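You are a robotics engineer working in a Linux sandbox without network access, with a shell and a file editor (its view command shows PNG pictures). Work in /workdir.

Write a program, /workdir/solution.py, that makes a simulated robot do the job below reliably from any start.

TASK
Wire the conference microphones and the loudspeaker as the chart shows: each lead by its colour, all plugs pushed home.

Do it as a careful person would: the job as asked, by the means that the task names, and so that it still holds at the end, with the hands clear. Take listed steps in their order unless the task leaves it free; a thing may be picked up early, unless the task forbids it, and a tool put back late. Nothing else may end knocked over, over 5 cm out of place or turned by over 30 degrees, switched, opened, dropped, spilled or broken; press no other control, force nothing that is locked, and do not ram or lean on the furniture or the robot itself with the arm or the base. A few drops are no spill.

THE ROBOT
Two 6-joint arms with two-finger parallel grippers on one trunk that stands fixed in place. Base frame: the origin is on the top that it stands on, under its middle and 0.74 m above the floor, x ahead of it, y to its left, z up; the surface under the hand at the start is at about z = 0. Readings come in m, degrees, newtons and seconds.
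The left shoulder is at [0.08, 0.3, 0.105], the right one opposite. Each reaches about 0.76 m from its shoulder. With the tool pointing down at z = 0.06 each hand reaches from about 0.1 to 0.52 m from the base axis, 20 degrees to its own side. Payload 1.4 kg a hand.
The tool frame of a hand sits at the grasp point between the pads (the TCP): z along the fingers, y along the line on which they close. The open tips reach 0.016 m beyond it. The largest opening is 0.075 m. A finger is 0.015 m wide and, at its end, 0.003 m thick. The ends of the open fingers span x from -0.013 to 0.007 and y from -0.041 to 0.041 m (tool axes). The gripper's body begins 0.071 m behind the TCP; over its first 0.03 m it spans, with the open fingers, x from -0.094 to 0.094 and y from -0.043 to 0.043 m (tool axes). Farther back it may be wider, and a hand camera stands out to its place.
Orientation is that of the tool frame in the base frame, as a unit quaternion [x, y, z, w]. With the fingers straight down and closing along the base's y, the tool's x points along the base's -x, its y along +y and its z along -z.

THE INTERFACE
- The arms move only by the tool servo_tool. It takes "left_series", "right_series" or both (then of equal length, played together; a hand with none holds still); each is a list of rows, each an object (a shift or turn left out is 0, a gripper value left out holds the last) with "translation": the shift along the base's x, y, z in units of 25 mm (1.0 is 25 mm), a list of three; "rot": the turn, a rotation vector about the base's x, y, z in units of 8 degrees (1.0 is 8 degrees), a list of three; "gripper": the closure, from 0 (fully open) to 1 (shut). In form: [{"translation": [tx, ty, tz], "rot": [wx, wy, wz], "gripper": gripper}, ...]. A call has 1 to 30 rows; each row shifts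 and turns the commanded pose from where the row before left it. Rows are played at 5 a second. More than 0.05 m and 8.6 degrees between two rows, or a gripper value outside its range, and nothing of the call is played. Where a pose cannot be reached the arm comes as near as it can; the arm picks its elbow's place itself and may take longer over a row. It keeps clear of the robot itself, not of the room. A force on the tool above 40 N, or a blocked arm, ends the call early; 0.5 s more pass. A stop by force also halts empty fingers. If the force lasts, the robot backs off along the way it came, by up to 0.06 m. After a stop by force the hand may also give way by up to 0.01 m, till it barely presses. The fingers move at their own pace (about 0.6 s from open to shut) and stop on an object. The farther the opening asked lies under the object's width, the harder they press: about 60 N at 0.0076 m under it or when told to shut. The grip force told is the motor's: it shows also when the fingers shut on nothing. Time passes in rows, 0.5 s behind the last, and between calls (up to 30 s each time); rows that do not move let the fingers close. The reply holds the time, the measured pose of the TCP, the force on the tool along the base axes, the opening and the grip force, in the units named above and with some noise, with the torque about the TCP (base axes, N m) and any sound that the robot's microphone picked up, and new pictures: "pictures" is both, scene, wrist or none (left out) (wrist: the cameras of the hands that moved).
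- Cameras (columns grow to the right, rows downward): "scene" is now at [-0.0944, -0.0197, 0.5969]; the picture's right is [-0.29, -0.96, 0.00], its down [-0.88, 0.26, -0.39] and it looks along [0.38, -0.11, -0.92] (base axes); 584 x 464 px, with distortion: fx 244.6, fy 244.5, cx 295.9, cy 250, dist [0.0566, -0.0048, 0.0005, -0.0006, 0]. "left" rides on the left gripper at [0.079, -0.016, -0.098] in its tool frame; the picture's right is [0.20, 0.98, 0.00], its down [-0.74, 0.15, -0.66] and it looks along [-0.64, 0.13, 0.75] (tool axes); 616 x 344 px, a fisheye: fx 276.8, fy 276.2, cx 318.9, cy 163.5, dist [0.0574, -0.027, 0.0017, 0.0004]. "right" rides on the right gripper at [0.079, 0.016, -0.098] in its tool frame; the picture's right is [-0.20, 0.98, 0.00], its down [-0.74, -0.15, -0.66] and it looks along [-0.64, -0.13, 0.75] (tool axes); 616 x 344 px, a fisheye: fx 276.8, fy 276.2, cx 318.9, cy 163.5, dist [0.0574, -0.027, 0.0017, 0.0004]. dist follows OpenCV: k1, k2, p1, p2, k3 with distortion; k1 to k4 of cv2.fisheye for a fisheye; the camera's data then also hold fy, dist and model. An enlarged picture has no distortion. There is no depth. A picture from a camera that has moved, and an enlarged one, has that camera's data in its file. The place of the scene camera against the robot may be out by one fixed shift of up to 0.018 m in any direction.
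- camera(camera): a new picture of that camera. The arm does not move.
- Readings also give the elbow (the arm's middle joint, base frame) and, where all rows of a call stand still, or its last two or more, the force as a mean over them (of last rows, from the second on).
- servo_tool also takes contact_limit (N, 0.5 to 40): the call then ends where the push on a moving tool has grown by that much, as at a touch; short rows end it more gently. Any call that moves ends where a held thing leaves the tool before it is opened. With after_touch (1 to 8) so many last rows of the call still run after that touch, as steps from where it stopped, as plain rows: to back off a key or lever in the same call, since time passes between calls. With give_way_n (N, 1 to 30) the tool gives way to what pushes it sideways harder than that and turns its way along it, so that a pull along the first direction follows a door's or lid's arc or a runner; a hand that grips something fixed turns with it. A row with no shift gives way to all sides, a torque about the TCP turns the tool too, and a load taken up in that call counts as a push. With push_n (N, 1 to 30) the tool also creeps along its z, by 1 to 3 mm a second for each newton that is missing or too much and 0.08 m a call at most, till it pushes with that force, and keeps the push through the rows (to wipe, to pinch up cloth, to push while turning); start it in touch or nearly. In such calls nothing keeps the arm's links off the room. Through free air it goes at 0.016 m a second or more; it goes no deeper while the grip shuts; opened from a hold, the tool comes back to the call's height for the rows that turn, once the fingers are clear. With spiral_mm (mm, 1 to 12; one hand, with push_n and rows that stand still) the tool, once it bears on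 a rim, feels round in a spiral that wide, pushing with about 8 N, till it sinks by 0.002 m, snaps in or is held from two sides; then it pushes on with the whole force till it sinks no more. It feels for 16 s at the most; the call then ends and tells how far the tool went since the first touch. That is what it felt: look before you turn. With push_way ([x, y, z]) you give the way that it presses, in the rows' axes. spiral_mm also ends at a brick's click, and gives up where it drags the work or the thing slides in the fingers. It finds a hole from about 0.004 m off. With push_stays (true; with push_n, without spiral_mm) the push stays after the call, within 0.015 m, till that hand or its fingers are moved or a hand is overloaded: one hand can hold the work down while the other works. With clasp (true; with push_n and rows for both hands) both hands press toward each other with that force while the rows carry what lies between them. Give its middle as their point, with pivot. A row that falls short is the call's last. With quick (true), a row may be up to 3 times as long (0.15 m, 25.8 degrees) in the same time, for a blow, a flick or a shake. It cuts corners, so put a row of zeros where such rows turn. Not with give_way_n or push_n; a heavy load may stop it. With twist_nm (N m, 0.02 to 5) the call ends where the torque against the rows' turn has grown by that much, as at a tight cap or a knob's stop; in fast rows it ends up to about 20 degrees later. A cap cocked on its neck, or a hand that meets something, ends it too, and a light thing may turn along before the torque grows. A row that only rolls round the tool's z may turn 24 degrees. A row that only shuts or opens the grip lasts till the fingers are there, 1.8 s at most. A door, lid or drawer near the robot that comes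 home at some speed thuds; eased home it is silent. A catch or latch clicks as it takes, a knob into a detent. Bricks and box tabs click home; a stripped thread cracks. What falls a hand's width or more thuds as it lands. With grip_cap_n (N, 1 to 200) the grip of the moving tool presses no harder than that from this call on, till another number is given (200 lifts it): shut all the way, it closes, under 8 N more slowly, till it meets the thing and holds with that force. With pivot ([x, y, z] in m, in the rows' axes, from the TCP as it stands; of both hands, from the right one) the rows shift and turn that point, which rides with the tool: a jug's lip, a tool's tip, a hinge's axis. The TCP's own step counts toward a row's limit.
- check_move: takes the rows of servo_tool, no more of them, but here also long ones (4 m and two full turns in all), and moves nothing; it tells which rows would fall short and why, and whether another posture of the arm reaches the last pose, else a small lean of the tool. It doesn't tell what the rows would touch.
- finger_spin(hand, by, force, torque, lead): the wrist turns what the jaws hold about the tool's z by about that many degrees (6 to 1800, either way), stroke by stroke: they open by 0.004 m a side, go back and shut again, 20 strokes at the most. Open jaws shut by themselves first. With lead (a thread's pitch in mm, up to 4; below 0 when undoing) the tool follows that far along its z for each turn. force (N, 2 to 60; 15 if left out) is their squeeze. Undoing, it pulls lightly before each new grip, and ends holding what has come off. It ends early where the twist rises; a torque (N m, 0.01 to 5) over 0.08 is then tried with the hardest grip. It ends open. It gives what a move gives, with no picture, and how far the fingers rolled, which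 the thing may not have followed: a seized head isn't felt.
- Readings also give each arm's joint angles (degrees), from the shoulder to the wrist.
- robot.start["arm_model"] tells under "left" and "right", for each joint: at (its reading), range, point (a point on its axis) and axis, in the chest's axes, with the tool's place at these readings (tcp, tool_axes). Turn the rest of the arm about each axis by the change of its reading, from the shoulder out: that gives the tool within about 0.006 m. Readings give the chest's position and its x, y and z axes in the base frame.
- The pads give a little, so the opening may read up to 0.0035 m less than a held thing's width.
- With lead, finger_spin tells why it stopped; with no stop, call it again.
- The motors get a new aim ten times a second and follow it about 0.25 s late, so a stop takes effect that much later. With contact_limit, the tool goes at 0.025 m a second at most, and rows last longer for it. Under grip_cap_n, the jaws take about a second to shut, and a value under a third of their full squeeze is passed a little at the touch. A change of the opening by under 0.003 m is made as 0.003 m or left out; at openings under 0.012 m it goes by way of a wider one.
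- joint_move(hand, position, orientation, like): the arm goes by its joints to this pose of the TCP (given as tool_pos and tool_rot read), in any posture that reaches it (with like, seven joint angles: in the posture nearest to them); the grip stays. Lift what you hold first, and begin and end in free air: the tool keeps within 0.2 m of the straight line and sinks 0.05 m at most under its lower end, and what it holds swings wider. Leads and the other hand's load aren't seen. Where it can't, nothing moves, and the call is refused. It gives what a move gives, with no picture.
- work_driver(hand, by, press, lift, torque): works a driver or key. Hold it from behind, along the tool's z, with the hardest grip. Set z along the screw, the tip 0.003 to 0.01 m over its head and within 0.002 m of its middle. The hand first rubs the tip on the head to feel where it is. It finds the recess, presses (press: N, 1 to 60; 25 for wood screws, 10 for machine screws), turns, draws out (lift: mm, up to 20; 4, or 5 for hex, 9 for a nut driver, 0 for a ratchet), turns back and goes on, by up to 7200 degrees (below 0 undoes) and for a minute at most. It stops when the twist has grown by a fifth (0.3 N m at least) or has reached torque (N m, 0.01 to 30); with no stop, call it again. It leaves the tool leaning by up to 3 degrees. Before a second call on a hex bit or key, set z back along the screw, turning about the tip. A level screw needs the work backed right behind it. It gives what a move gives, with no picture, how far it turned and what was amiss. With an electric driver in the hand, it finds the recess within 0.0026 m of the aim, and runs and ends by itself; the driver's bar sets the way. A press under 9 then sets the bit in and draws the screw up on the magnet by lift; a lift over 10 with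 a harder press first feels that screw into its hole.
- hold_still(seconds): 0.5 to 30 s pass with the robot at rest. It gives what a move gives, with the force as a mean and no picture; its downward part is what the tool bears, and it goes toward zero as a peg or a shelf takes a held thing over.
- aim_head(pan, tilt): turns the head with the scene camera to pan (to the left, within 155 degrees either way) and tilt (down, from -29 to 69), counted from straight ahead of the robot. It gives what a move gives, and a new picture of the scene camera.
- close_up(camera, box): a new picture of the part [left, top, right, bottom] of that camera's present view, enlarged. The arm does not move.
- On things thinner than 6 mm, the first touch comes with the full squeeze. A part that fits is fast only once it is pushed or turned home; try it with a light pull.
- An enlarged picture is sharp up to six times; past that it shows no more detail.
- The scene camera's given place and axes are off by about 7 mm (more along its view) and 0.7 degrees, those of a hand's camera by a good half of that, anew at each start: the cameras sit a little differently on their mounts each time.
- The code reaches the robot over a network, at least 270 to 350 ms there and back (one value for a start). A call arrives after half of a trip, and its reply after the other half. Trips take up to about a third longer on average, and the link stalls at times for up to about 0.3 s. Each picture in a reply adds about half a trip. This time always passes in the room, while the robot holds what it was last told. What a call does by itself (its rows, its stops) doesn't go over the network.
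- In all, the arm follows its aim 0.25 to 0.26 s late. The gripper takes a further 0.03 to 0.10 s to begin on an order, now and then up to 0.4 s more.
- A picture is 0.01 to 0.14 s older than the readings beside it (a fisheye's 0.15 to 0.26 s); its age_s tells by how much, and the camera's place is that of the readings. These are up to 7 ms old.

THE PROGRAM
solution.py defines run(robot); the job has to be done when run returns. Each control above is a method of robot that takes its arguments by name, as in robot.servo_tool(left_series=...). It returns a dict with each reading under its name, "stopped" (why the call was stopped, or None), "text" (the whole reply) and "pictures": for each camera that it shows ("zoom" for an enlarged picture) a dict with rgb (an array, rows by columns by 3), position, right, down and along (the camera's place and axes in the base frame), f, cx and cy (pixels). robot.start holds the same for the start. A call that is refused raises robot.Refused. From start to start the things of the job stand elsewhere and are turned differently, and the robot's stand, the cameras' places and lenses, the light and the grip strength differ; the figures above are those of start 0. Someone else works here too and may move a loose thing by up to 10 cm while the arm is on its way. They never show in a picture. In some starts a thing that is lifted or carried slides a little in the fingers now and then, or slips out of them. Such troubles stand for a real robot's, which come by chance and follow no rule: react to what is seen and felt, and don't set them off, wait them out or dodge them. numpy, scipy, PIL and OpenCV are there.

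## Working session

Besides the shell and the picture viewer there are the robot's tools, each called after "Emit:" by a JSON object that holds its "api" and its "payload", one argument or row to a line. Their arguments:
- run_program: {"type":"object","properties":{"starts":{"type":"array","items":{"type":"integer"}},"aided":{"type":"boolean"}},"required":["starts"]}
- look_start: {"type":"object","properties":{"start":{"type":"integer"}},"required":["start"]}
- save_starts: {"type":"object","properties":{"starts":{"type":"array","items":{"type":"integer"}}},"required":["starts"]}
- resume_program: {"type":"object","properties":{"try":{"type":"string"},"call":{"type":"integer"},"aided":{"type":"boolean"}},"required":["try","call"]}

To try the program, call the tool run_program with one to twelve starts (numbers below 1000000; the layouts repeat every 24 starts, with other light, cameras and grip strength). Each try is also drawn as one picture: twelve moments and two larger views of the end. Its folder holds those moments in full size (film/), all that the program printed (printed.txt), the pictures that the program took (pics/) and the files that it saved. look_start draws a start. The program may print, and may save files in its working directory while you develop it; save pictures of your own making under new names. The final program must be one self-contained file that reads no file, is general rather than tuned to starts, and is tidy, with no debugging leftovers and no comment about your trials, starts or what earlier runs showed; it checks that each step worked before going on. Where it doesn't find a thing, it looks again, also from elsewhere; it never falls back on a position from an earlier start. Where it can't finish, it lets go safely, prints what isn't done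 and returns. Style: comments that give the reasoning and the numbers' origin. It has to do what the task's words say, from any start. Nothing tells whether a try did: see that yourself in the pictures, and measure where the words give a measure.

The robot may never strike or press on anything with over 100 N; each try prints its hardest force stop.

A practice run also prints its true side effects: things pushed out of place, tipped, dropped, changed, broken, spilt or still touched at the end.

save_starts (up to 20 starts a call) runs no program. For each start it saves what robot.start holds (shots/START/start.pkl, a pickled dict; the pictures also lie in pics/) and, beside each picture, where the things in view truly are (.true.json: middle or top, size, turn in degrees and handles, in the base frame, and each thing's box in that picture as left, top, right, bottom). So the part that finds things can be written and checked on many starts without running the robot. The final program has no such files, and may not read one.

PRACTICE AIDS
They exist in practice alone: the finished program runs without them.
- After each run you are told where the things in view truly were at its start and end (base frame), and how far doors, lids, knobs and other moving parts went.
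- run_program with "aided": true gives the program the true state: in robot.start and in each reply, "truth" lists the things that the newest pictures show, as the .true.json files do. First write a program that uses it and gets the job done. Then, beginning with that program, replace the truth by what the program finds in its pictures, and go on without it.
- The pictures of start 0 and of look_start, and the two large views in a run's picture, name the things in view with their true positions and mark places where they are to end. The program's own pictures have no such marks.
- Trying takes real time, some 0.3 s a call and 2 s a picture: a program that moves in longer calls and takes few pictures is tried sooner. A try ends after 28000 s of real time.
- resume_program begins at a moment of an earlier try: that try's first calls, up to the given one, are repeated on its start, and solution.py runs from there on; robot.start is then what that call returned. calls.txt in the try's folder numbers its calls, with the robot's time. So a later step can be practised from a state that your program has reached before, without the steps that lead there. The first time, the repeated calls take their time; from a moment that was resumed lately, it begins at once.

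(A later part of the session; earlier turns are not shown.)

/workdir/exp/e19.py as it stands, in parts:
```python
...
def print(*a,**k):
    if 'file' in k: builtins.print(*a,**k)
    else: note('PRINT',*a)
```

Emit:
{"api": "run_program", "payload": {
  "starts": [48,49,50,52,55,56,58,59,61,63,92,71]
}}

```text
start 48: the program ran to its end; ended at 2215 s after 1059 calls; force stops 6, the hardest at 46 N; side effects: conf control is still touched; picture: runs/031_start48/film.png
truly, at the start (base frame, m): white lead middle [0.245, 0.212, 0.003]; white plug middle [0.341, 0.229, 0.008], turned -102.0 degrees; white plug middle [0.327, 0.158, 0.008], turned -102.0 degrees; red lead middle [0.225, 0.022, 0.003]; red plug middle [0.322, 0.015, 0.008], turned -116.0 degrees; red plug middle [0.29, -0.05, 0.008], turned -116.0 degrees; blue lead middle [0.231, -0.159, 0.003]; blue plug middle [0.317, -0.114, 0.008], turned -85.0 degrees; blue plug middle [0.324, -0.186, 0.008], turned -85.0 degrees; yellow lead middle [0.261, -0.361, 0.003]; yellow plug middle [0.335, -0.299, 0.008], turned -72.0 degrees; yellow plug middle [0.357, -0.368, 0.008], turned -72.0 degrees; loudspeaker middle [0.501, 0.245, 0.076], turned -90.0 degrees; guest microphone middle [0.462, -0.241, 0.115], turned -88.0 degrees; clerk microphone middle [0.482, -0.395, 0.115], turned -80.0 degrees; control unit middle [0.455, 0.08, 0.021], turned -93.0 degrees
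truly, at the end (base frame, m): white lead middle [0.206, 0.158, 0.014]; white plug middle [0.32, 0.199, 0.008], turned -83.0 degrees; white plug middle [0.187, 0.046, 0.008], turned 139.0 degrees; red lead middle [0.418, -0.009, 0.141]; red plug middle [0.424, 0.025, 0.056], turned 178.0 degrees; red plug middle [0.433, -0.066, 0.055], turned -180.0 degrees; blue lead middle [0.456, -0.201, 0.104]; blue plug middle [0.434, -0.134, 0.055], turned 0.0 degrees; blue plug middle [0.451, -0.215, 0.055], turned 8.0 degrees; yellow lead middle [0.439, -0.352, 0.084]; yellow plug middle [0.462, -0.281, 0.056], turned 8.0 degrees; yellow plug middle [0.399, -0.307, 0.019], turned -107.0 degrees; control unit middle [0.455, 0.08, 0.021], turned -93.0 degrees; chair microphone middle [0.463, -0.1, 0.115], turned -90.0 degrees; guest microphone middle [0.484, -0.244, 0.115], turned -82.0 degrees; loudspeaker middle [0.501, 0.245, 0.076], turned -90.0 degrees

start 49: the program crashed; ended at 95 s after 56 calls; force stops 0; side effects: conf red b is still touched; picture: runs/031_start49/film.png
truly, at the start (base frame, m): white lead middle [0.189, 0.273, 0.003]; white plug middle [0.281, 0.306, 0.008], turned -92.0 degrees; white plug middle [0.278, 0.234, 0.008], turned -92.0 degrees; red lead middle [0.219, 0.085, 0.006]; red plug middle [0.307, 0.132, 0.008], turned -84.0 degrees; red plug middle [0.309, 0.061, 0.008], turned -82.0 degrees; blue lead middle [0.237, -0.045, 0.005]; blue plug middle [0.332, -0.021, 0.008], turned -95.0 degrees; blue plug middle [0.322, -0.091, 0.008], turned -97.0 degrees; yellow lead middle [0.256, -0.285, 0.003]; yellow plug middle [0.308, -0.204, 0.008], turned -55.0 degrees; yellow plug middle [0.349, -0.263, 0.008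], turned -55.0 degrees; loudspeaker middle [0.472, 0.301, 0.076], turned -88.0 degrees; clerk microphone middle [0.459, -0.357, 0.115], turned -89.0 degrees; control unit middle [0.463, 0.13, 0.021], turned -90.0 degrees; guest microphone middle [0.463, -0.2, 0.115], turned -90.0 degrees
truly, at the end (base frame, m): white lead middle [0.189, 0.273, 0.003]; white plug middle [0.281, 0.306, 0.008], turned -92.0 degrees; white plug middle [0.278, 0.234, 0.008], turned -92.0 degrees; red lead middle [0.27, -0.042, 0.044]; red plug middle [0.187, 0.014, 0.012], turned 39.0 degrees; red plug middle [0.283, 0.058, 0.123], turned -8.0 degrees; blue lead middle [0.187, -0.02, 0.004]; blue plug middle [0.246, -0.033, 0.015], turned 100.0 degrees; blue plug middle [0.261, -0.064, 0.011], turned 40.0 degrees; yellow lead middle [0.256, -0.285, 0.003]; yellow plug middle [0.308, -0.204, 0.008], turned -55.0 degrees; yellow plug middle [0.349, -0.263, 0.008], turned -55.0 degrees; control unit middle [0.463, 0.13, 0.021], turned -90.0 degrees; chair microphone middle [0.463, -0.05, 0.115], turned -90.0 degrees; loudspeaker middle [0.472, 0.301, 0.076], turned -88.0 degrees; guest microphone middle [0.463, -0.2, 0.115], turned -90.0 degrees
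Traceback (most recent call last):
  File "solution.py", line 1943, in run
    job.work()
    ~~~~~~~~^^
  File "solution.py", line 2069, in _wk
    try: _work(s)
         ~~~~~^^^
  File "solution.py", line 1869, in work
    self.connect(keys[0])
    ~~~~~~~~~~~~^^^^^^^^^
  File "solution.py", line 2052, in _cn
    try: _connect(s,key)
         ~~~~~~~~^^^^^^^
  File "solution.py", line 1918, in connect
    hands.pass_to(OTHER[worker], meetings[0], "nose")
    ~~~~~~~~~~~~~^^^^^^^^^^^^^^^^^^^^^^^^^^^^^^^^^^^^
  File "solution.py", line 2007, in w
    r=fn(s,*a,**k)
  File "solution.py", line 1678, in pass_to
    seen = self.close_in(taker, seen, meeting.grasps[taker])
  File "solution.py", line 1586, in close_in
    pose = self.look_at_plug(hand, pose)
  File "solution.py", line 1574, in look_at_plug
    fit = seek_plug(view, self.plug, guess, self.rig.finger_solids(hand), reach, enough)
  File "solution.py", line 783, in seek_plug
    fit = clearly_better(fit, locate(view, plug, guesses, (20, 20, 20, 15, 15, 15), 0.009, covers))
                              ~~~~~~^^^^^^^^^^^^^^^^^^^^^^^^^^^^^^^^^^^^^^^^^^^^^^^^^^^^^^^^^^^^^^
  File "solution.py", line 1997, in locate
    f=_locate(view,shape,guesses,doubt,reach,covers,*a,**k)
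  File "solution.py", line 620, in locate
    inside, outside = (sample(soft, pixels + way * step * scale * normals) for way in (-1, 1))
    ^^^^^^^^^^^^^^^
  File "solution.py", line 620, in <genexpr>
    inside, outside = (sample(soft, pixels + way * step * scale * normals) for way in (-1, 1))
                       ~~~~~~^^^^^^^^^^^^^^^^^^^^^^^^^^^^^^^^^^^^^^^^^^^^^
  File "solution.py", line 434, in sample
    values = cv2.remap(image, grid, None, cv2.INTER_LINEAR, borderMode=cv2.BORDER_REPLICATE)
cv2.error: OpenCV(4.12.0) /io/opencv/modules/imgproc/src/imgwarp.cpp:1703: error: (-215:Assertion failed) !_map1.empty() in function 'remap'

start 50: the program ran to its end; ended at 1998 s after 983 calls; force stops 2, the hardest at 52 N; side effects: none; picture: runs/031_start50/film.png
truly, at the start (base frame, m): white lead middle [0.197, 0.165, 0.004]; white plug middle [0.26, 0.239, 0.008], turned -62.0 degrees; white plug middle [0.295, 0.177, 0.007], turned -62.0 degrees; red lead middle [0.208, 0.093, 0.005]; red plug middle [0.303, 0.108, 0.008], turned -103.0 degrees; red plug middle [0.287, 0.038, 0.008], turned -103.0 degrees; blue lead middle [0.221, -0.103, 0.003]; blue plug middle [0.29, -0.036, 0.008], turned -68.0 degrees; blue plug middle [0.317, -0.103, 0.008], turned -68.0 degrees; yellow lead middle [0.247, -0.295, 0.003]; yellow plug middle [0.343, -0.308, 0.008], turned -120.0 degrees; yellow plug middle [0.307, -0.37, 0.008], turned -120.0 degrees; loudspeaker middle [0.459, 0.308, 0.076], turned -86.0 degrees; clerk microphone middle [0.485, -0.35, 0.115], turned -92.0 degrees; guest microphone middle [0.458, -0.197, 0.115], turned -84.0 degrees; control unit middle [0.46, 0.141, 0.021], turned -87.0 degrees
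truly, at the end (base frame, m): white lead middle [0.337, 0.114, 0.006]; white plug middle [0.378, 0.177, 0.008], turned 171.0 degrees; white plug middle [0.362, 0.21, 0.008], turned 149.0 degrees; red lead middle [0.41, 0.025, 0.08]; red plug middle [0.299, 0.016, 0.015], turned -68.0 degrees; red plug middle [0.434, -0.016, 0.055], turned 180.0 degrees; blue lead middle [0.41, -0.162, 0.099]; blue plug middle [0.434, -0.084, 0.055], turned -1.0 degrees; blue plug middle [0.425, -0.167, 0.057], turned -175.0 degrees; yellow lead middle [0.447, -0.31, 0.119]; yellow plug middle [0.432, -0.234, 0.055], turned 6.0 degrees; yellow plug middle [0.457, -0.315, 0.055], turned 178.0 degrees; loudspeaker middle [0.459, 0.308, 0.076], turned -86.0 degrees; guest microphone middle [0.458, -0.198, 0.115], turned -84.0 degrees; clerk microphone middle [0.485, -0.35, 0.115], turned -92.0 degrees; control unit middle [0.46, 0.141, 0.021], turned -87.0 degrees

start 52: the program ran to its end; ended at 2031 s after 972 calls; force stops 2, the hardest at 49 N; side effects: none; picture: runs/031_start52/film.png
truly, at the start (base frame, m): white lead middle [0.216, 0.167, 0.003]; white plug middle [0.295, 0.221, 0.008], turned -77.0 degrees; white plug middle [0.315, 0.152, 0.008], turned -80.0 degrees; red lead middle [0.239, 0.018, 0.003]; red plug middle [0.328, 0.053, 0.008], turned -91.0 degrees; red plug middle [0.328, -0.018, 0.008], turned -90.0 degrees; blue lead middle [0.176, -0.095, 0.003]; blue plug middle [0.272, -0.082, 0.008], turned -104.0 degrees; blue plug middle [0.255, -0.152, 0.008], turned -104.0 degrees; yellow lead middle [0.176, -0.253, 0.003]; yellow plug middle [0.264, -0.212, 0.008], turned -87.0 degrees; yellow plug middle [0.267, -0.284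, 0.008], turned -87.0 degrees; loudspeaker middle [0.46, 0.307, 0.076], turned -87.0 degrees; clerk microphone middle [0.482, -0.346, 0.115], turned -101.0 degrees; guest microphone middle [0.46, -0.194, 0.115], turned -85.0 degrees; control unit middle [0.463, 0.13, 0.021], turned -90.0 degrees
truly, at the end (base frame, m): white lead middle [0.34, 0.212, 0.019]; white plug middle [0.38, 0.299, 0.008], turned -175.0 degrees; white plug middle [0.304, 0.31, 0.009], turned -32.0 degrees; red lead middle [0.442, 0.055, 0.148]; red plug middle [0.435, 0.074, 0.055], turned -180.0 degrees; red plug middle [0.43, 0.012, 0.056], turned -15.0 degrees; blue lead middle [0.456, -0.117, 0.099]; blue plug middle [0.413, -0.054, 0.055], turned 166.0 degrees; blue plug middle [0.428, -0.163, 0.055], turned -176.0 degrees; yellow lead middle [0.472, -0.291, 0.102]; yellow plug middle [0.433, -0.23, 0.055], turned 5.0 degrees; yellow plug middle [0.459, -0.307, 0.055], turned 169.0 degrees; loudspeaker middle [0.46, 0.307, 0.076], turned -87.0 degrees; clerk microphone middle [0.482, -0.346, 0.115], turned -101.0 degrees; guest microphone middle [0.46, -0.194, 0.115], turned -85.0 degrees; control unit middle [0.463, 0.13, 0.021], turned -90.0 degrees

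start 55: the program crashed; ended at 515 s after 264 calls; force stops 0; side effects: conf blue b is still touched; picture: runs/031_start55/film.png
truly, at the start (base frame, m): white lead middle [0.164, 0.186, 0.004]; white plug middle [0.248, 0.244, 0.008], turned -75.0 degrees; white plug middle [0.26, 0.161, 0.007], turned -83.0 degrees; red lead middle [0.224, 0.069, 0.005]; red plug middle [0.306, 0.125, 0.008], turned -76.0 degrees; red plug middle [0.317, 0.054, 0.008], turned -77.0 degrees; blue lead middle [0.22, -0.061, 0.004]; blue plug middle [0.317, -0.053, 0.008], turned -105.0 degrees; blue plug middle [0.296, -0.121, 0.008], turned -107.0 degrees; yellow lead middle [0.244, -0.2, 0.003]; yellow plug middle [0.34, -0.21, 0.008], turned -118.0 degrees; yellow plug middle [0.307, -0.273, 0.008], turned -118.0 degrees; loudspeaker middle [0.457, 0.293, 0.076], turned -88.0 degrees; clerk microphone middle [0.487, -0.349, 0.115], turned -98.0 degrees; guest microphone middle [0.456, -0.197, 0.115], turned -87.0 degrees; control unit middle [0.463, 0.13, 0.021], turned -90.0 degrees
truly, at the end (base frame, m): white lead middle [0.164, 0.185, 0.003]; white plug middle [0.248, 0.244, 0.008], turned -75.0 degrees; white plug middle [0.26, 0.159, 0.008], turned -83.0 degrees; red lead middle [0.467, 0.035, 0.123]; red plug middle [0.434, 0.074, 0.055], turned 1.0 degrees; red plug middle [0.431, -0.019, 0.055], turned -3.0 degrees; blue lead middle [0.196, 0.021, 0.044]; blue plug middle [0.25, -0.065, 0.008], turned 43.0 degrees; blue plug middle [0.224, -0.029, 0.121], turned 17.0 degrees; yellow lead middle [0.244, -0.202, 0.003]; yellow plug middle [0.341, -0.21, 0.008], turned -118.0 degrees; yellow plug middle [0.307, -0.274, 0.008],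 turned -116.0 degrees; chair microphone middle [0.458, -0.054, 0.115], turned -93.0 degrees; guest microphone middle [0.456, -0.197, 0.115], turned -87.0 degrees; control unit middle [0.463, 0.13, 0.021], turned -90.0 degrees; clerk microphone middle [0.487, -0.349, 0.115], turned -98.0 degrees
Traceback (most recent call last):
  File "solution.py", line 1943, in run
    job.work()
    ~~~~~~~~^^
  File "solution.py", line 2069, in _wk
    try: _work(s)
         ~~~~~^^^
  File "solution.py", line 1869, in work
    self.connect(keys[0])
    ~~~~~~~~~~~~^^^^^^^^^
  File "solution.py", line 2052, in _cn
    try: _connect(s,key)
         ~~~~~~~~^^^^^^^
  File "solution.py", line 1918, in connect
    hands.pass_to(OTHER[worker], meetings[0], "nose")
    ~~~~~~~~~~~~~^^^^^^^^^^^^^^^^^^^^^^^^^^^^^^^^^^^^
  File "solution.py", line 2007, in w
    r=fn(s,*a,**k)
  File "solution.py", line 1678, in pass_to
    seen = self.close_in(taker, seen, meeting.grasps[taker])
  File "solution.py", line 1586, in close_in
    pose = self.look_at_plug(hand, pose)
  File "solution.py", line 1574, in look_at_plug
    fit = seek_plug(view, self.plug, guess, self.rig.finger_solids(hand), reach, enough)
  File "solution.py", line 783, in seek_plug
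    fit = clearly_better(fit, locate(view, plug, guesses, (20, 20, 20, 15, 15, 15), 0.009, covers))
                              ~~~~~~^^^^^^^^^^^^^^^^^^^^^^^^^^^^^^^^^^^^^^^^^^^^^^^^^^^^^^^^^^^^^^
  File "solution.py", line 1997, in locate
    f=_locate(view,shape,guesses,doubt,reach,covers,*a,**k)
  File "solution.py", line 620, in locate
    inside, outside = (sample(soft, pixels + way * step * scale * normals) for way in (-1, 1))
    ^^^^^^^^^^^^^^^
  File "solution.py", line 620, in <genexpr>
    inside, outside = (sample(soft, pixels + way * step * scale * normals) for way in (-1, 1))
                       ~~~~~~^^^^^^^^^^^^^^^^^^^^^^^^^^^^^^^^^^^^^^^^^^^^^
  File "solution.py", line 434, in sample
    values = cv2.remap(image, grid, None, cv2.INTER_LINEAR, borderMode=cv2.BORDER_REPLICATE)
cv2.error: OpenCV(4.12.0) /io/opencv/modules/imgproc/src/imgwarp.cpp:1703: error: (-215:Assertion failed) !_map1.empty() in function 'remap'

start 56: the program ran to its end; ended at 1980 s after 885 calls; force stops 2, the hardest at 56 N; side effects: none; picture: runs/031_start56/film.png
truly, at the start (base frame, m): white lead middle [0.199, 0.259, 0.003]; white plug middle [0.295, 0.289, 0.008], turned -93.0 degrees; white plug middle [0.286, 0.22, 0.008], turned -93.0 degrees; red lead middle [0.206, 0.115, 0.003]; red plug middle [0.301, 0.138, 0.008], turned -98.0 degrees; red plug middle [0.288, 0.067, 0.008], turned -98.0 degrees; blue lead middle [0.21, -0.177, 0.003]; blue plug middle [0.266, -0.098, 0.008], turned -57.0 degrees; blue plug middle [0.305, -0.158, 0.008], turned -59.0 degrees; yellow lead middle [0.166, -0.253, 0.004]; yellow plug middle [0.262, -0.247, 0.008], turned -109.0 degrees; yellow plug middle [0.24, -0.316, 0.008], turned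 -107.0 degrees; loudspeaker middle [0.476, 0.295, 0.076], turned -83.0 degrees; clerk microphone middle [0.46, -0.35, 0.115], turned -101.0 degrees; control unit middle [0.463, 0.13, 0.021], turned -90.0 degrees; guest microphone middle [0.463, -0.2, 0.115], turned -90.0 degrees
truly, at the end (base frame, m): white lead middle [0.383, 0.178, 0.024]; white plug middle [0.34, 0.216, 0.008], turned 18.0 degrees; white plug middle [0.393, 0.292, 0.007], turned -24.0 degrees; red lead middle [0.455, 0.014, 0.121]; red plug middle [0.434, 0.074, 0.055], turned 0.0 degrees; red plug middle [0.423, -0.017, 0.055], turned 179.0 degrees; blue lead middle [0.451, -0.125, 0.134]; blue plug middle [0.421, -0.085, 0.055], turned -1.0 degrees; blue plug middle [0.434, -0.166, 0.055], turned -180.0 degrees; yellow lead middle [0.426, -0.302, 0.07]; yellow plug middle [0.434, -0.234, 0.055], turned 0.0 degrees; yellow plug middle [0.438, -0.312, 0.055], turned -11.0 degrees; loudspeaker middle [0.476, 0.296, 0.076], turned -85.0 degrees; clerk microphone middle [0.46, -0.35, 0.115], turned -101.0 degrees; guest microphone middle [0.463, -0.2, 0.115], turned -90.0 degrees; control unit middle [0.463, 0.13, 0.021], turned -90.0 degrees

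start 58: the program ran to its end; ended at 2392 s after 1077 calls; force stops 4, the hardest at 50 N; side effects: none; picture: runs/031_start58/film.png
truly, at the start (base frame, m): white lead middle [0.209, 0.329, 0.003]; white plug middle [0.305, 0.314, 0.008], turned -120.0 degrees; white plug middle [0.269, 0.252, 0.008], turned -120.0 degrees; red lead middle [0.232, 0.16, 0.003]; red plug middle [0.327, 0.177, 0.008], turned -102.0 degrees; red plug middle [0.312, 0.106, 0.008], turned -102.0 degrees; blue lead middle [0.23, -0.073, 0.003]; blue plug middle [0.286, 0.005, 0.008], turned -57.0 degrees; blue plug middle [0.325, -0.055, 0.008], turned -57.0 degrees; yellow lead middle [0.25, -0.28, 0.003]; yellow plug middle [0.341, -0.247, 0.008], turned -92.0 degrees; yellow plug middle [0.338, -0.319, 0.008], turned -92.0 degrees; loudspeaker middle [0.476, 0.356, 0.076], turned -88.0 degrees; guest microphone middle [0.463, -0.15, 0.115], turned -90.0 degrees; clerk microphone middle [0.472, -0.297, 0.115], turned -94.0 degrees; control unit middle [0.463, 0.18, 0.021], turned -90.0 degrees
truly, at the end (base frame, m): white lead middle [0.457, 0.311, 0.087]; white plug middle [0.447, 0.355, 0.047], turned -21.0 degrees; white plug middle [0.383, 0.272, 0.01], turned -59.0 degrees; red lead middle [0.43, 0.092, 0.044]; red plug middle [0.385, 0.21, 0.008], turned 15.0 degrees; red plug middle [0.448, 0.048, 0.055], turned -174.0 degrees; blue lead middle [0.444, -0.098, 0.118]; blue plug middle [0.456, -0.019, 0.057], turned 6.0 degrees; blue plug middle [0.434, -0.116, 0.055], turned -180.0 degrees; yellow lead middle [0.393, -0.226, 0.076]; yellow plug middle [0.434, -0.184, 0.055], turned 0.0 degrees; yellow plug middle [0.286, -0.222, 0.013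], turned -64.0 degrees; clerk microphone middle [0.469, -0.296, 0.115], turned -90.0 degrees; loudspeaker middle [0.476, 0.356, 0.076], turned -88.0 degrees; guest microphone middle [0.463, -0.15, 0.115], turned -90.0 degrees; control unit middle [0.463, 0.18, 0.021], turned -90.0 degrees

start 59: the program ran to its end; ended at 1399 s after 680 calls; force stops 4, the hardest at 46 N; side effects: none; picture: runs/031_start59/film.png
truly, at the start (base frame, m): white lead middle [0.212, 0.288, 0.003]; white plug middle [0.31, 0.291, 0.008], turned -110.0 degrees; white plug middle [0.286, 0.223, 0.008], turned -110.0 degrees; red lead middle [0.248, 0.089, 0.003]; red plug middle [0.325, 0.148, 0.008], turned -75.0 degrees; red plug middle [0.345, 0.078, 0.008], turned -75.0 degrees; blue lead middle [0.202, -0.152, 0.005]; blue plug middle [0.287, -0.108, 0.008], turned -85.0 degrees; blue plug middle [0.295, -0.179, 0.008], turned -85.0 degrees; yellow lead middle [0.209, -0.276, 0.003]; yellow plug middle [0.305, -0.288, 0.008], turned -117.0 degrees; yellow plug middle [0.273, -0.343, 0.008], turned -116.0 degrees; loudspeaker middle [0.471, 0.304, 0.076], turned -81.0 degrees; clerk microphone middle [0.479, -0.362, 0.115], turned -116.0 degrees; guest microphone middle [0.463, -0.2, 0.115], turned -90.0 degrees; control unit middle [0.456, 0.129, 0.021], turned -88.0 degrees
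truly, at the end (base frame, m): white lead middle [0.443, 0.273, 0.099]; white plug middle [0.387, 0.31, 0.021], turned 91.0 degrees; white plug middle [0.442, 0.301, 0.047], turned 77.0 degrees; red lead middle [0.412, 0.055, 0.063]; red plug middle [0.429, 0.071, 0.055], turned -178.0 degrees; red plug middle [0.417, -0.022, 0.055], turned -179.0 degrees; blue lead middle [0.425, -0.105, 0.104]; blue plug middle [0.418, -0.09, 0.055], turned -179.0 degrees; blue plug middle [0.434, -0.166, 0.055], turned 0.0 degrees; yellow lead middle [0.439, -0.279, 0.14]; yellow plug middle [0.434, -0.234, 0.055], turned 0.0 degrees; yellow plug middle [0.467, -0.319, 0.055], turned -26.0 degrees; loudspeaker middle [0.471, 0.306, 0.076], turned -81.0 degrees; guest microphone middle [0.463, -0.2, 0.115], turned -90.0 degrees; clerk microphone middle [0.479, -0.362, 0.115], turned -116.0 degrees; control unit middle [0.456, 0.128, 0.021], turned -88.0 degrees

start 61: the program ran to its end; ended at 2528 s after 1143 calls; force stops 8, the hardest at 55 N; side effects: none; picture: runs/031_start61/film.png
truly, at the start (base frame, m): white lead middle [0.183, 0.195, 0.003]; white plug middle [0.26, 0.254, 0.008], turned -74.0 degrees; white plug middle [0.28, 0.185, 0.008], turned -74.0 degrees; red lead middle [0.232, 0.039, 0.003]; red plug middle [0.325, 0.065, 0.008], turned -96.0 degrees; red plug middle [0.317, -0.007, 0.008], turned -96.0 degrees; blue lead middle [0.205, -0.136, 0.003]; blue plug middle [0.29, -0.09, 0.008], turned -83.0 degrees; blue plug middle [0.298, -0.162, 0.008], turned -83.0 degrees; yellow lead middle [0.172, -0.336, 0.003]; yellow plug middle [0.244, -0.271, 0.008], turned -70.0 degrees; yellow plug middle [0.269, -0.338,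 0.008], turned -70.0 degrees; loudspeaker middle [0.472, 0.291, 0.076], turned -94.0 degrees; clerk microphone middle [0.462, -0.347, 0.115], turned -97.0 degrees; guest microphone middle [0.45, -0.193, 0.115], turned -93.0 degrees; control unit middle [0.46, 0.125, 0.021], turned -92.0 degrees
truly, at the end (base frame, m): white lead middle [0.197, 0.194, 0.003]; white plug middle [0.264, 0.255, 0.008], turned -70.0 degrees; white plug middle [0.295, 0.202, 0.008], turned -65.0 degrees; red lead middle [0.433, 0.019, 0.135]; red plug middle [0.429, 0.07, 0.055], turned 178.0 degrees; red plug middle [0.431, -0.012, 0.055], turned 174.0 degrees; blue lead middle [0.43, -0.106, 0.093]; blue plug middle [0.424, -0.08, 0.055], turned -5.0 degrees; blue plug middle [0.423, -0.158, 0.055], turned -4.0 degrees; yellow lead middle [0.33, -0.329, 0.043]; yellow plug middle [0.325, -0.273, 0.015], turned -24.0 degrees; yellow plug middle [0.437, -0.31, 0.056], turned -7.0 degrees; loudspeaker middle [0.472, 0.291, 0.076], turned -94.0 degrees; clerk microphone middle [0.462, -0.347, 0.115], turned -97.0 degrees; guest microphone middle [0.45, -0.193, 0.115], turned -93.0 degrees; control unit middle [0.46, 0.125, 0.021], turned -92.0 degrees

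start 63: the program ran to its end; ended at 2215 s after 1197 calls; force stops 3, the hardest at 41 N; side effects: none; picture: runs/031_start63/film.png
truly, at the start (base frame, m): white lead middle [0.233, 0.225, 0.003]; white plug middle [0.295, 0.301, 0.008], turned -61.0 degrees; white plug middle [0.33, 0.238, 0.008], turned -61.0 degrees; red lead middle [0.246, 0.132, 0.005]; red plug middle [0.328, 0.184, 0.008], turned -80.0 degrees; red plug middle [0.341, 0.112, 0.008], turned -79.0 degrees; blue lead middle [0.197, -0.117, 0.003]; blue plug middle [0.263, -0.046, 0.008], turned -65.0 degrees; blue plug middle [0.294, -0.111, 0.008], turned -64.0 degrees; yellow lead middle [0.213, -0.348, 0.003]; yellow plug middle [0.264, -0.266, 0.008], turned -54.0 degrees; yellow plug middle [0.306, -0.324, 0.008], turned -54.0 degrees; loudspeaker middle [0.454, 0.297, 0.076], turned -89.0 degrees; clerk microphone middle [0.497, -0.346, 0.115], turned -94.0 degrees; guest microphone middle [0.463, -0.2, 0.115], turned -90.0 degrees; control unit middle [0.456, 0.139, 0.021], turned -88.0 degrees
truly, at the end (base frame, m): white lead middle [0.397, 0.237, 0.081]; white plug middle [0.307, 0.258, 0.008], turned -119.0 degrees; white plug middle [0.425, 0.194, 0.047], turned -156.0 degrees; red lead middle [0.459, 0.038, 0.126]; red plug middle [0.428, 0.082, 0.055], turned 1.0 degrees; red plug middle [0.426, -0.014, 0.055], turned 0.0 degrees; blue lead middle [0.381, -0.136, 0.036]; blue plug middle [0.426, -0.082, 0.055], turned -180.0 degrees; blue plug middle [0.431, -0.167, 0.008], turned -86.0 degrees; yellow lead middle [0.276, -0.339, 0.006]; yellow plug middle [0.335, -0.386, 0.008], turned 92.0 degrees; yellow plug middle [0.326, -0.3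, 0.008], turned 94.0 degrees; loudspeaker middle [0.454, 0.297, 0.076], turned -89.0 degrees; guest microphone middle [0.407, -0.245, 0.115], turned -77.0 degrees; clerk microphone middle [0.498, -0.357, 0.115], turned -86.0 degrees; control unit middle [0.456, 0.139, 0.021], turned -88.0 degrees

start 92: the program ran to its end; ended at 2965 s after 1380 calls; force stops 1, the hardest at 40 N; side effects: none; picture: runs/031_start92/film.png
truly, at the start (base frame, m): white lead middle [0.465, 0.451, 0.003]; white plug middle [0.546, 0.396, 0.008], turned -145.0 degrees; white plug middle [0.487, 0.356, 0.008], turned -145.0 degrees; red lead middle [0.387, 0.332, 0.003]; red plug middle [0.477, 0.298, 0.008], turned -132.0 degrees; red plug middle [0.429, 0.245, 0.008], turned -132.0 degrees; blue lead middle [0.243, 0.266, 0.003]; blue plug middle [0.31, 0.196, 0.008], turned -158.0 degrees; blue plug middle [0.243, 0.169, 0.008], turned -158.0 degrees; yellow lead middle [0.192, 0.103, 0.003]; yellow plug middle [0.281, 0.06, 0.008], turned -139.0 degrees; yellow plug middle [0.227, 0.013, 0.008], turned -139.0 degrees; control unit middle [0.561, 0.189, 0.021], turned -135.0 degrees; chair microphone middle [0.433, 0.062, 0.115], turned -135.0 degrees; clerk microphone middle [0.272, -0.184, 0.115], turned -134.0 degrees; loudspeaker middle [0.702, 0.276, 0.076], turned -137.0 degrees
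truly, at the end (base frame, m): white lead middle [0.314, 0.345, 0.014]; white plug middle [0.314, 0.236, 0.009], turned 7.0 degrees; white plug middle [0.318, 0.301, 0.01], turned -17.0 degrees; red lead middle [0.512, 0.134, 0.107]; red plug middle [0.489, 0.179, 0.055], turned 132.0 degrees; red plug middle [0.437, 0.106, 0.055], turned 135.0 degrees; blue lead middle [0.393, 0.037, 0.104]; blue plug middle [0.389, 0.058, 0.055], turned -45.0 degrees; blue plug middle [0.33, -0.003, 0.055], turned 137.0 degrees; yellow lead middle [0.274, 0.018, 0.031]; yellow plug middle [0.283, -0.052, 0.055], turned -43.0 degrees; yellow plug middle [0.257, -0.012, 0.008], turned -32.0 degrees; clerk microphone middle [0.272, -0.184, 0.115], turned -134.0 degrees; guest microphone middle [0.328, -0.047, 0.115], turned -133.0 degrees; chair microphone middle [0.433, 0.062, 0.115], turned -135.0 degrees; control unit middle [0.55, 0.195, 0.021], turned -138.0 degrees

start 71: the program ran to its end; ended at 1675 s after 745 calls; force stops 1, the hardest at 40 N; side effects: none; picture: runs/031_start71/film.png
truly, at the start (base frame, m): white lead middle [0.479, 0.446, 0.003]; white plug middle [0.537, 0.366, 0.008], turned -165.0 degrees; white plug middle [0.467, 0.348, 0.008], turned -165.0 degrees; red lead middle [0.331, 0.301, 0.003]; red plug middle [0.422, 0.269, 0.008], turned -131.0 degrees; red plug middle [0.375, 0.215, 0.008], turned -131.0 degrees; blue lead middle [0.2, 0.129, 0.003]; blue plug middle [0.291, 0.096, 0.008], turned -131.0 degrees; blue plug middle [0.243, 0.042, 0.008], turned -131.0 degrees; yellow lead middle [0.086, 0.016, 0.003]; yellow plug middle [0.183, 0.014, 0.008], turned -113.0 degrees; yellow plug middle [0.154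, -0.052, 0.008], turned -113.0 degrees; clerk microphone middle [0.232, -0.159, 0.115], turned -144.0 degrees; control unit middle [0.561, 0.189, 0.021], turned -135.0 degrees; guest microphone middle [0.325, -0.041, 0.115], turned -131.0 degrees; chair microphone middle [0.433, 0.062, 0.115], turned -135.0 degrees
truly, at the end (base frame, m): white lead middle [0.66, 0.376, 0.05]; white plug middle [0.538, 0.362, 0.008], turned -74.0 degrees; white plug middle [0.673, 0.321, 0.047], turned 51.0 degrees; red lead middle [0.503, 0.148, 0.104]; red plug middle [0.5, 0.17, 0.055], turned 135.0 degrees; red plug middle [0.437, 0.106, 0.055], turned 134.0 degrees; blue lead middle [0.363, 0.082, 0.054]; blue plug middle [0.335, 0.069, 0.011], turned -144.0 degrees; blue plug middle [0.326, 0.004, 0.055], turned 138.0 degrees; yellow lead middle [0.278, -0.099, 0.125]; yellow plug middle [0.281, -0.047, 0.055], turned 139.0 degrees; yellow plug middle [0.242, -0.116, 0.055], turned 126.0 degrees; clerk microphone middle [0.232, -0.159, 0.115], turned -144.0 degrees; guest microphone middle [0.325, -0.041, 0.115], turned -131.0 degrees; chair microphone middle [0.433, 0.062, 0.115], turned -135.0 degrees; control unit middle [0.561, 0.189, 0.021], turned -135.0 degrees
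```

```bash
cd /workdir; cat > summ.py <<'P'
import sys,glob,re
short=lambda k:{'CONTROL':'CT','CHAIR':'CH','GUEST':'GU','CLERK':'CL','SPEAKER':'SP'}[k[0]]+'.'+k[1][:3]
for d in sorted(glob.glob('/workdir/runs/'+sys.argv[1]+'*'),key=lambda d:int(d.split('start')[1])):
    print('==',d.split('/')[-1],'L',int(d.split('start')[1])%24)
    cur=None;steps=''
    for l in open(d+'/notes.txt'):
        m=re.match(r'\[(\d+)\] (.*)',l)
        if not m: continue
        n,t=m.groups()
        if t.startswith('CONNECT') or t.startswith('END'):
            if cur and not (len(sys.argv)>2 and sys.argv[2]=='flat' and ('SP' in cur)) and not (len(sys.argv)>2 and sys.argv[2]=='white' and ('SP' not in cur)): print(cur,steps,res)
            if t.startswith('END'): print(t);cur=None;continue
            cur='%4s '%n+short(eval(t[8:t.index(')')+1]));steps='';res=''
        elif t.startswith('pick'): steps+='P'+t[5]
        elif t.startswith('pass_to'): steps+='>'
        elif t.startswith('shake'): steps+='S'
        elif t.startswith('run'): steps+='I'
        elif t.startswith('lay_down'): steps+='L'
        elif t.startswith('NOT HOME'): steps+='n'
        elif t.startswith('HOME'): steps+='H'
        elif t.startswith('SETBACK'): res+=' [%s] '%n+t[8:70].replace('the ','')
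        elif t.startswith('EXTRA'):
            if 'pop' in t: steps+='(pop)'
            elif 'thud' in t: steps+='(thud)'
            if not t.startswith('EXTRA None'): steps+='!'
        elif t.startswith('REVIEW') and 'set()' not in t: res+=' '+t
P
python3 summ.py 031 flat
```

```text
== 031_start48 L 0
  28 CT.MIC Pl>>IH 
  93 CH.IN Pl>>IH 
 162 CH.OUT Pr>>IH 
 226 GU.IN Pr  [237] right hand does not get to plug
 245 GU.IN   [246] neither hand can get at blue plug
 253 GU.IN Pr!  [257] stopped in row 9 (right hand): force on tool passed it
 265 GU.IN Pr>>IH 
 335 GU.OUT Pr>>I!n!H 
 413 CL.IN Pr  [424] right hand does not get to plug
 433 CL.IN Pr  [461] right hand does not get to plug
 470 CL.IN Pr  [490] right hand does not get to plug
 499 CL.IN Pr  [519] right hand does not get to plug
 798 CL.IN   [808] neither hand can get at yellow plug
 815 CL.IN Pr  [835] right hand does not get to plug
 844 CL.IN Pr!  [852] stopped in row 3 (right hand): force on tool passed it
 860 CL.IN Pr!  [872] right hand does not get to plug
END 5 t=2210
== 031_start49 L 1
  28 CH.IN PrS> 
END 0 t=93
== 031_start50 L 2
  28 CH.IN PlS>>IH 
  88 CT.MIC Pl  [105] left camera does not show red plug
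 113 CT.MIC Pr  [125] right hand does not get to plug
 134 CT.MIC Pr  [153] right hand does not get to plug
 162 CT.MIC Pl  [188] left hand does not get to plug
 196 CH.OUT Pr>>IH 
 255 GU.IN Pr>>IH 
 310 GU.OUT Pr>>IH 
 371 CL.IN Pr>>IH 
 637 CT.MIC Pl  [657] left hand does not get to plug
 665 CT.MIC Pr  [684] right hand does not get to plug
 693 CT.MIC PlL  [719] hands cannot meet
 730 CT.MIC Pl  [745] left hand shut on 19.3 mm, not on a plug's body
END 5 t=1994
== 031_start52 L 4
  28 CH.IN Pr>>IH 
  98 CT.MIC Pr  [109] right camera does not show red plug
 117 CT.MIC   [118] neither hand can get at red plug
 124 CT.MIC   [125] neither hand can get at red plug
 131 CT.MIC   [132] neither hand can get at red plug
 138 CH.OUT Pr>>IH 
 202 GU.IN Pr  [222] right camera does not show blue plug
 231 GU.IN Pr>>I!H 
 297 GU.OUT Pr  [311] right hand does not get to plug
 319 GU.OUT Pr>>IH 
 382 CL.IN Pr>>IH 
 717 CT.MIC Pl>>IH 
END 6 t=2026
== 031_start55 L 7
  28 CH.IN PlS>>IH 
  85 CT.MIC Pl>>IH 
 152 CH.OUT Pl  [168] left hand does not get to plug
 176 CH.OUT Pl>>!  [233] left camera does not show blue plug
 244 CH.OUT Pl> 
END 2 t=513
== 031_start56 L 8
  28 CH.IN Pl>>IH 
  89 CT.MIC Pl>>IH 
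 158 CH.OUT PrS>>IH 
 221 GU.IN Pr>>IH 
 278 GU.OUT Pr>>I!H 
 339 CL.IN Pr  [354] right hand does not get to plug
 362 CL.IN Pr>>InnnnL  [438] yellow plug does not snap into CLERK IN
 449 CL.IN Pr>>I!H 
END 6 t=1977
== 031_start58 L 10
  28 CH.OUT Pr>>IH 
  91 GU.IN   [92] neither hand can get at blue plug
  99 GU.IN   [100] neither hand can get at blue plug
 106 GU.IN   [107] neither hand can get at blue plug
 113 GU.IN   [114] neither hand can get at blue plug
 120 CH.IN Pl>>IH 
 181 CT.MIC   [182] neither hand can get at red plug
 189 CT.MIC   [190] neither hand can get at red plug
 196 CT.MIC   [197] neither hand can get at red plug
 203 CT.MIC   [204] neither hand can get at red plug
 210 GU.OUT Pr>>I!H 
 274 CL.IN   [275] neither hand can get at yellow plug
 282 CL.IN   [283] neither hand can get at yellow plug
 289 CL.IN   [290] neither hand can get at yellow plug
 296 CL.IN Pr  [315] right hand does not get to plug
 520 GU.IN Pr>>IH 
 588 CT.MIC   [589] neither hand can get at red plug
 595 CT.MIC   [596] neither hand can get at red plug
 602 CT.MIC   [603] neither hand can get at red plug
 609 CT.MIC   [610] neither hand can get at red plug
 616 CL.IN Pr>>I!n!n!n!nL  [712] yellow plug does not snap into CLERK IN
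 723 CL.IN Pr  [741] right hand does not get to plug
 749 CL.IN Pr!  [761] stopped in row 3 (right hand): force on tool passed it
 769 CL.IN Pr!  [774] stopped in row 5 (right hand): force on tool passed it
END 5 t=2388
== 031_start59 L 11
  28 CH.IN Pl>>IH 
  87 CT.MIC Pl>>IH 
 159 CH.OUT PlS>>IH 
 227 GU.IN Pr>>IH 
 291 GU.OUT Pr>>I!H 
 352 CL.IN Pr>>IH 
END 7 t=1394
== 031_start61 L 13
  28 CH.IN Pl>>I!H 
  92 CT.MIC Pl  [109] left hand does not get to plug
 117 CT.MIC Pl  [136] left hand does not get to plug
 144 CT.MIC Pl  [159] left hand does not get to plug
 167 CT.MIC Pl  [183] left camera does not show red plug
 191 CH.OUT Pl>>I!H 
 263 GU.IN Pr  [280] right arm does not reach
 288 GU.IN Pl  [304] left hand does not get to plug
 313 GU.IN Pr>>IH 
 381 GU.OUT Pr  [393] right hand does not get to plug
 401 GU.OUT Pr  [413] right hand does not get to plug
 421 GU.OUT Pr  [433] right hand does not get to plug
 441 GU.OUT Pr  [453] right hand does not get to plug
 461 CL.IN Pr  [483] right hand does not get to plug
 492 CL.IN Pr>>IH 
 733 CT.MIC   [741] neither hand can get at red plug
 748 CT.MIC Pl  [766] left hand does not get to plug
 774 CT.MIC Pl>>IH 
 839 GU.OUT Pr>>InnnnL  [921] yellow plug does not snap into GUEST OUT
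 932 GU.OUT Pr  [944] right hand shut on 19.8 mm, not on a plug's body
 953 GU.OUT Pr  [963] right hand shut on 19.2 mm, not on a plug's body
 972 GU.OUT Pr  [980] right hand shut on 19.8 mm, not on a plug's body
END 5 t=2523
== 031_start63 L 15
  28 CH.IN PlS!  [39] stopped in row 8 (left hand): held thing left tool; th
  48 CH.IN PrS>>IH 
 112 CT.MIC Pr>>IH 
 175 CH.OUT Pr>>IH 
 244 GU.IN Pr  [255] right hand does not get to plug
 264 GU.IN Pr  [283] right hand does not get to plug
 292 GU.IN   [293] neither hand can get at blue plug
 300 GU.IN   [301] neither hand can get at blue plug
 307 GU.OUT Pr  [319] right hand does not get to plug
 327 GU.OUT Pr>>IH 
 405 CL.IN Pr  [414] right camera does not show yellow plug
 422 CL.IN   [423] neither hand can get at yellow plug
 429 CL.IN   [430] neither hand can get at yellow plug
 436 CL.IN   [437] neither hand can get at yellow plug
 704 GU.IN   [705] neither hand can get at blue plug
 711 GU.IN   [712] neither hand can get at blue plug
 718 GU.IN   [719] neither hand can get at blue plug
 725 GU.IN   [726] neither hand can get at blue plug
 732 CL.IN Pr!  [744] stopped in row 4 (right hand): force on tool passed it
 752 CL.IN PrI(pop)nnnnL  [814] yellow plug does not snap into CLERK IN REVIEW GUEST 76 mm 13 deg {('GUEST', 'OUT')}
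 826 GU.OUT Pr!  [835] stopped in row 4 (right hand): force on tool passed it
 843 GU.OUT Pr  [863] right hand does not get to plug
 871 GU.OUT Pr  [883] right hand does not get to plug
 891 GU.OUT Pr  [911] right hand does not get to plug
 919 GU.OUT PrS>>IL  [961] yellow plug is no longer in place in fingers
 972 GU.OUT Pr  [990] right hand does not get to plug
 998 CL.IN Pr  [1010] right hand does not get to plug
1018 CL.IN Pr  [1036] right hand does not get to plug
END 4 t=2211
== 031_start71 L 23
  31 GU.OUT Pl>>IH 
 102 CL.IN Pl>>I!H 
 163 GU.IN Pl>>IH 
 227 CH.OUT   [228] neither hand can get at blue plug
 234 CH.OUT   [235] neither hand can get at blue plug
 241 CH.OUT   [242] neither hand can get at blue plug
 248 CH.OUT   [249] neither hand can get at blue plug
 255 CH.IN Pl>>I!H 
 315 CT.MIC PlL  [330] hands cannot meet
 341 CT.MIC PlL  [350] hands cannot meet
 361 CT.MIC Pl>>IH 
 611 CH.OUT Pl  [622] left hand does not get to plug
 631 CH.OUT   [632] neither hand can get at blue plug
 638 CH.OUT   [639] neither hand can get at blue plug
 645 CH.OUT   [646] neither hand can get at blue plug
END 6 t=1670
== 031_start92 L 20
  31 GU.OUT Pl>>IH 
 103 CL.IN Pl  [109] left camera does not show yellow plug
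 117 CL.IN Pr  [132] right hand does not get to plug
 141 CL.IN Pl  [154] left hand does not get to plug
 164 CL.IN Pl>>Inn(pop)n!nL  [274] yellow plug does not snap into CLERK IN REVIEW GUEST 3 mm 1 deg {('GUEST', 'OUT')}
 285 GU.OUT Pl>>IH 
 353 GU.IN Pl>>Inn!H 
 435 CH.OUT Pl>>I!H 
 504 CH.IN Pl>>IH 
 573 CT.MIC   [574] neither hand can get at red plug
 580 CT.MIC Pl  [597] left hand does not get to plug
 606 CT.MIC Pl  [617] left hand does not get to plug
 626 CT.MIC Pl>>I!n  [684] red plug does not snap into CONTROL MICS
1015 CL.IN   [1016] neither hand can get at yellow plug
1022 CL.IN   [1023] neither hand can get at yellow plug
1029 CL.IN   [1030] neither hand can get at yellow plug
1036 CL.IN Pl>L  [1076] right hand does not get to plug
1089 CT.MIC PlIL  [1115] left camera does not show CONTROL
1128 CT.MIC Pl>>IH 
END 5 t=2960
```

```bash
cd /workdir && python3 summ.py 031 white | sed -e 's/white plug/wp/; s/ hand//; s/does not/dn/' | awk '{printf "%s | ", $0} /^END/{print ""}' | sed -e 's/  */ /g' | cut -c1-900
```

```text
== 031_start48 L 0 | 528 CT.SPE Pr! [545] right dn get to plug | 555 CT.SPE Pr [570] right dn get to plug | 579 CT.SPE Pr [596] right dn get to plug | 605 CT.SPE Pr [624] right dn get to plug | 633 SP.IN PrIL [656] right camera dn show SPEAKER | 669 SP.IN Pl [683] left dn get to plug | 691 SP.IN Pl! [707] stopped in row 3 (left): force on tool passed its | 716 SP.IN PrInn!n!nL [786] wp dn snap into SPEAKER IN | 881 CT.SPE PrL | 902 CT.SPE Pr [919] right dn get to plug | 928 CT.SPE Pr [941] right dn get to plug | 950 CT.SPE PrL | 981 SP.IN PlL | 1007 SP.IN Pl! [1027] left dn get to plug | 1036 SP.IN Pl [1038] servo_tool was refused: row 11 steps farther than a row can; n | 1046 SP.IN Pl [1048] servo_tool was refused: row 12 steps farther than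 a row can; n | END 5 t=2210 | 
== 031_start49 L 1 | END 0 t=93 | 
== 031_start50 L 2 | 447 CT.SPE Pl [461] left dn get to plug | 469 CT.SPE Pl [485] left dn get to plug | 493 CT.SPE Pl [509] left dn get to plug | 517 CT.SPE Pl [531] left dn get to plug | 539 SP.IN Pl! [555] stopped in row 3 (left): force on tool passed its | 563 SP.IN Pl! [579] stopped in row 5 (left): force on tool passed its | 587 SP.IN Pl [604] left dn get to plug | 612 SP.IN Pl [629] left dn get to plug | 755 CT.SPE Pl [770] left dn get to plug | 778 CT.SPE Pl [799] left dn get to plug | 807 CT.SPE PlInnL [848] left camera dn show CONTROL | 860 CT.SPE Pl [874] left dn get to plug | 882 SP.IN Pl [902] left dn get to plug | 910 SP.IN Pl [926] left dn get to plug | 934 SP.IN Pl [950] left dn get to plug | 958 SP.IN Pl [974] left dn get to plug | END 5 t=1994 | 
== 031_start52 L 4 | 454 CT.SPE PlL | 474 CT.SPE Pl! [485] stopped in row 6 (left): force on tool passed its | 493 CT.SPE Pl [509] left dn get to plug | 517 CT.SPE PlIL [537] wp is no longer in place in fingers | 548 SP.IN PlI!n!n!n!nL [633] wp dn snap into SPEAKER IN | 645 SP.IN Pl [661] left dn get to plug | 669 SP.IN Pl [687] left dn get to plug | 695 SP.IN Pl [709] left dn get to plug | 782 CT.SPE Pl [796] left dn get to plug | 804 CT.SPE Pl [822] left dn get to plug | 830 CT.SPE Pl [846] left dn get to plug | 854 CT.SPE Pl! [869] stopped in row 5 (left): force on tool passed its | 877 SP.IN Pl [893] left dn get to plug | 901 SP.IN Pl [917] left dn get to plug | 925 SP.IN Pl [941] left dn get to plug | 949 SP.IN Pl [963] left dn get to plug | END 6 t=2026 | 
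== 031_start55 L 7 | END 2 t=513 | 
== 031_start56 L 8 | 524 CT.SPE PlL | 544 CT.SPE Pl! [557] stopped in row 4 (left): force on tool passed its | 565 CT.SPE Pl! [578] stopped in row 3 (left): force on tool passed its | 586 CT.SPE PlIL [609] left camera dn show CONTROL | 620 SP.IN Pl [633] left dn get to plug | 641 SP.IN Pl [647] left camera dn show wp | 654 SP.IN PlL | 677 SP.IN PlL | 699 CT.SPE PlL | 728 CT.SPE PlL | 758 CT.SPE Pl [765] left camera dn show wp | 772 CT.SPE Pl [780] left camera dn show wp | 787 SP.IN PlL | 814 SP.IN Pl! [828] stopped in row 6 (left): arm was blocked (forearm on | 836 SP.IN Pl [850] left dn get to plug | 858 SP.IN Pl [876] left dn get to plug | END 6 t=1977 | 
== 031_start58 L 10 | 323 CT.SPE PlL | 350 CT.SPE Pl [371] left camera dn show wp | 379 CT.SPE Pl [401] left dn get to plug | 410 CT.SPE Pl! [423] stopped in row 3 (left): force on tool passed its | 431 SP.IN Pl [449] left dn get to plug | 457 SP.IN Pl [469] left camera dn show wp | 478 SP.IN Pl [490] servo_tool was refused: row 10 steps farther than a row can; n | 498 SP.IN Pl! [512] stopped in row 3 (left): force on tool passed its | 782 CT.SPE Pl [792] left camera dn show wp | 800 CT.SPE Pl [818] left dn get to plug | 827 CT.SPE Pr [845] right camera dn show wp | 854 CT.SPE Pr [865] right camera dn show wp | 872 SP.IN PlIL [890] left camera dn show SPEAKER | 901 SP.IN PlIn!nnnL [967] wp is no longer in place in fingers | 978 SP.IN PlI!n!n!nH | END 5 t=2388 | 
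== 031_start59 L 11 | 415 CT.SPE PlL | 437 CT.SPE Pl [453] left dn get to plug | 461 CT.SPE Pl [479] left dn get to plug | 487 CT.SPE Pl! [504] stopped in row 5 (left): force on tool passed its | 512 SP.IN Pl! [528] stopped in row 3 (left): force on tool passed its | 537 SP.IN Pl [553] left dn get to plug | 561 SP.IN PlI!n!H | 628 CT.SPE [629] neither can get at wp | 635 CT.SPE [636] neither can get at wp | 642 CT.SPE Pr [657] right dn get to plug | 665 CT.SPE Pl [670] left camera dn show wp | END 7 t=1394 | 
== 031_start61 L 13 | 568 CT.SPE Pl! [579] stopped in row 4 (left): force on tool passed its | 587 CT.SPE Pl! [600] stopped in row 3 (left): force on tool passed its | 608 CT.SPE Pl! [621] stopped in row 3 (left): force on tool passed its | 629 CT.SPE Pl! [642] stopped in row 3 (left): force on tool passed its | 650 SP.IN Pl [663] left dn get to plug | 672 SP.IN Pl! [686] left dn get to plug | 696 SP.IN Pl [710] left dn get to plug | 718 SP.IN Pl! [725] stopped in row 3 (left): force on tool passed its | 989 CT.SPE Pl [996] left camera dn show wp | 1003 CT.SPE Pl [1014] left camera dn show wp | 1022 CT.SPE Pl [1033] left camera dn show wp | 1041 CT.SPE Pr [1054] right camera dn show wp | 1061 SP.IN Pl [1080] left camera dn show wp | 1088 SP.IN Pl [1097] left camera dn show wp | 1105 SP.IN Pl! [1111] stopped in row 8 (left): force on tool passed its | 1119 SP.IN Pl [1134] left camera dn s
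== 031_start63 L 15 | 443 CT.SPE Pl [458] left dn get to plug | 466 CT.SPE Pl [485] left dn get to plug | 493 CT.SPE PlIL [512] left camera dn show CONTROL | 523 CT.SPE PlI!n!n!n!nL [601] wp dn snap into CONTROL SPEAKER | 613 SP.IN Pl [627] left dn get to plug | 635 SP.IN Pl! [650] stopped in row 4 (left): force on tool passed its | 658 SP.IN Pl [672] left dn get to plug | 680 SP.IN Pl [696] left dn get to plug | 1044 CT.SPE PlI!nH | 1098 SP.IN PlL | 1133 SP.IN PlL | 1153 SP.IN Pl [1166] left camera dn show wp | 1174 SP.IN PlL | END 4 t=2211 | 
== 031_start71 L 23 | 426 CT.SPE Pl [442] left dn get to plug | 450 CT.SPE Pl [468] left dn get to plug | 476 CT.SPE Pl! [481] stopped in row 7 (left): force on tool passed its | 489 CT.SPE Pl [499] left camera dn show wp | 507 SP.IN Pl [522] left dn get to plug | 530 SP.IN PlI!n!n!n!H | 652 CT.SPE PlL | 677 CT.SPE PlL | 696 CT.SPE PlL | 719 CT.SPE PlL | END 6 t=1670 | 
== 031_start92 L 20 | 691 CT.SPE Pl [710] left dn get to plug | 718 CT.SPE Pl [739] left dn get to plug | 748 CT.SPE PlIL [772] left camera dn show CONTROL | 785 CT.SPE PlIL [806] left camera dn show CONTROL | 818 SP.IN PlI!n!n!n!nL [898] wp dn snap into SPEAKER IN | 911 SP.IN PlI!nL [954] wp is no longer in place in fingers | 965 SP.IN PlL | 991 SP.IN Pl [1007] left arm dn reach | 1200 CT.SPE Pl [1212] left camera dn show wp | 1220 CT.SPE PlL | 1244 CT.SPE Pl [1258] left dn get to plug | 1266 CT.SPE PlL | 1291 SP.IN Pl! [1302] stopped in row 3 (left): force on tool passed its | 1310 SP.IN Pl [1324] left dn get to plug | 1332 SP.IN Pl [1350] left dn get to plug | 1358 SP.IN Pl [1371] left camera dn show wp | END 5 t=2960 | 
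```

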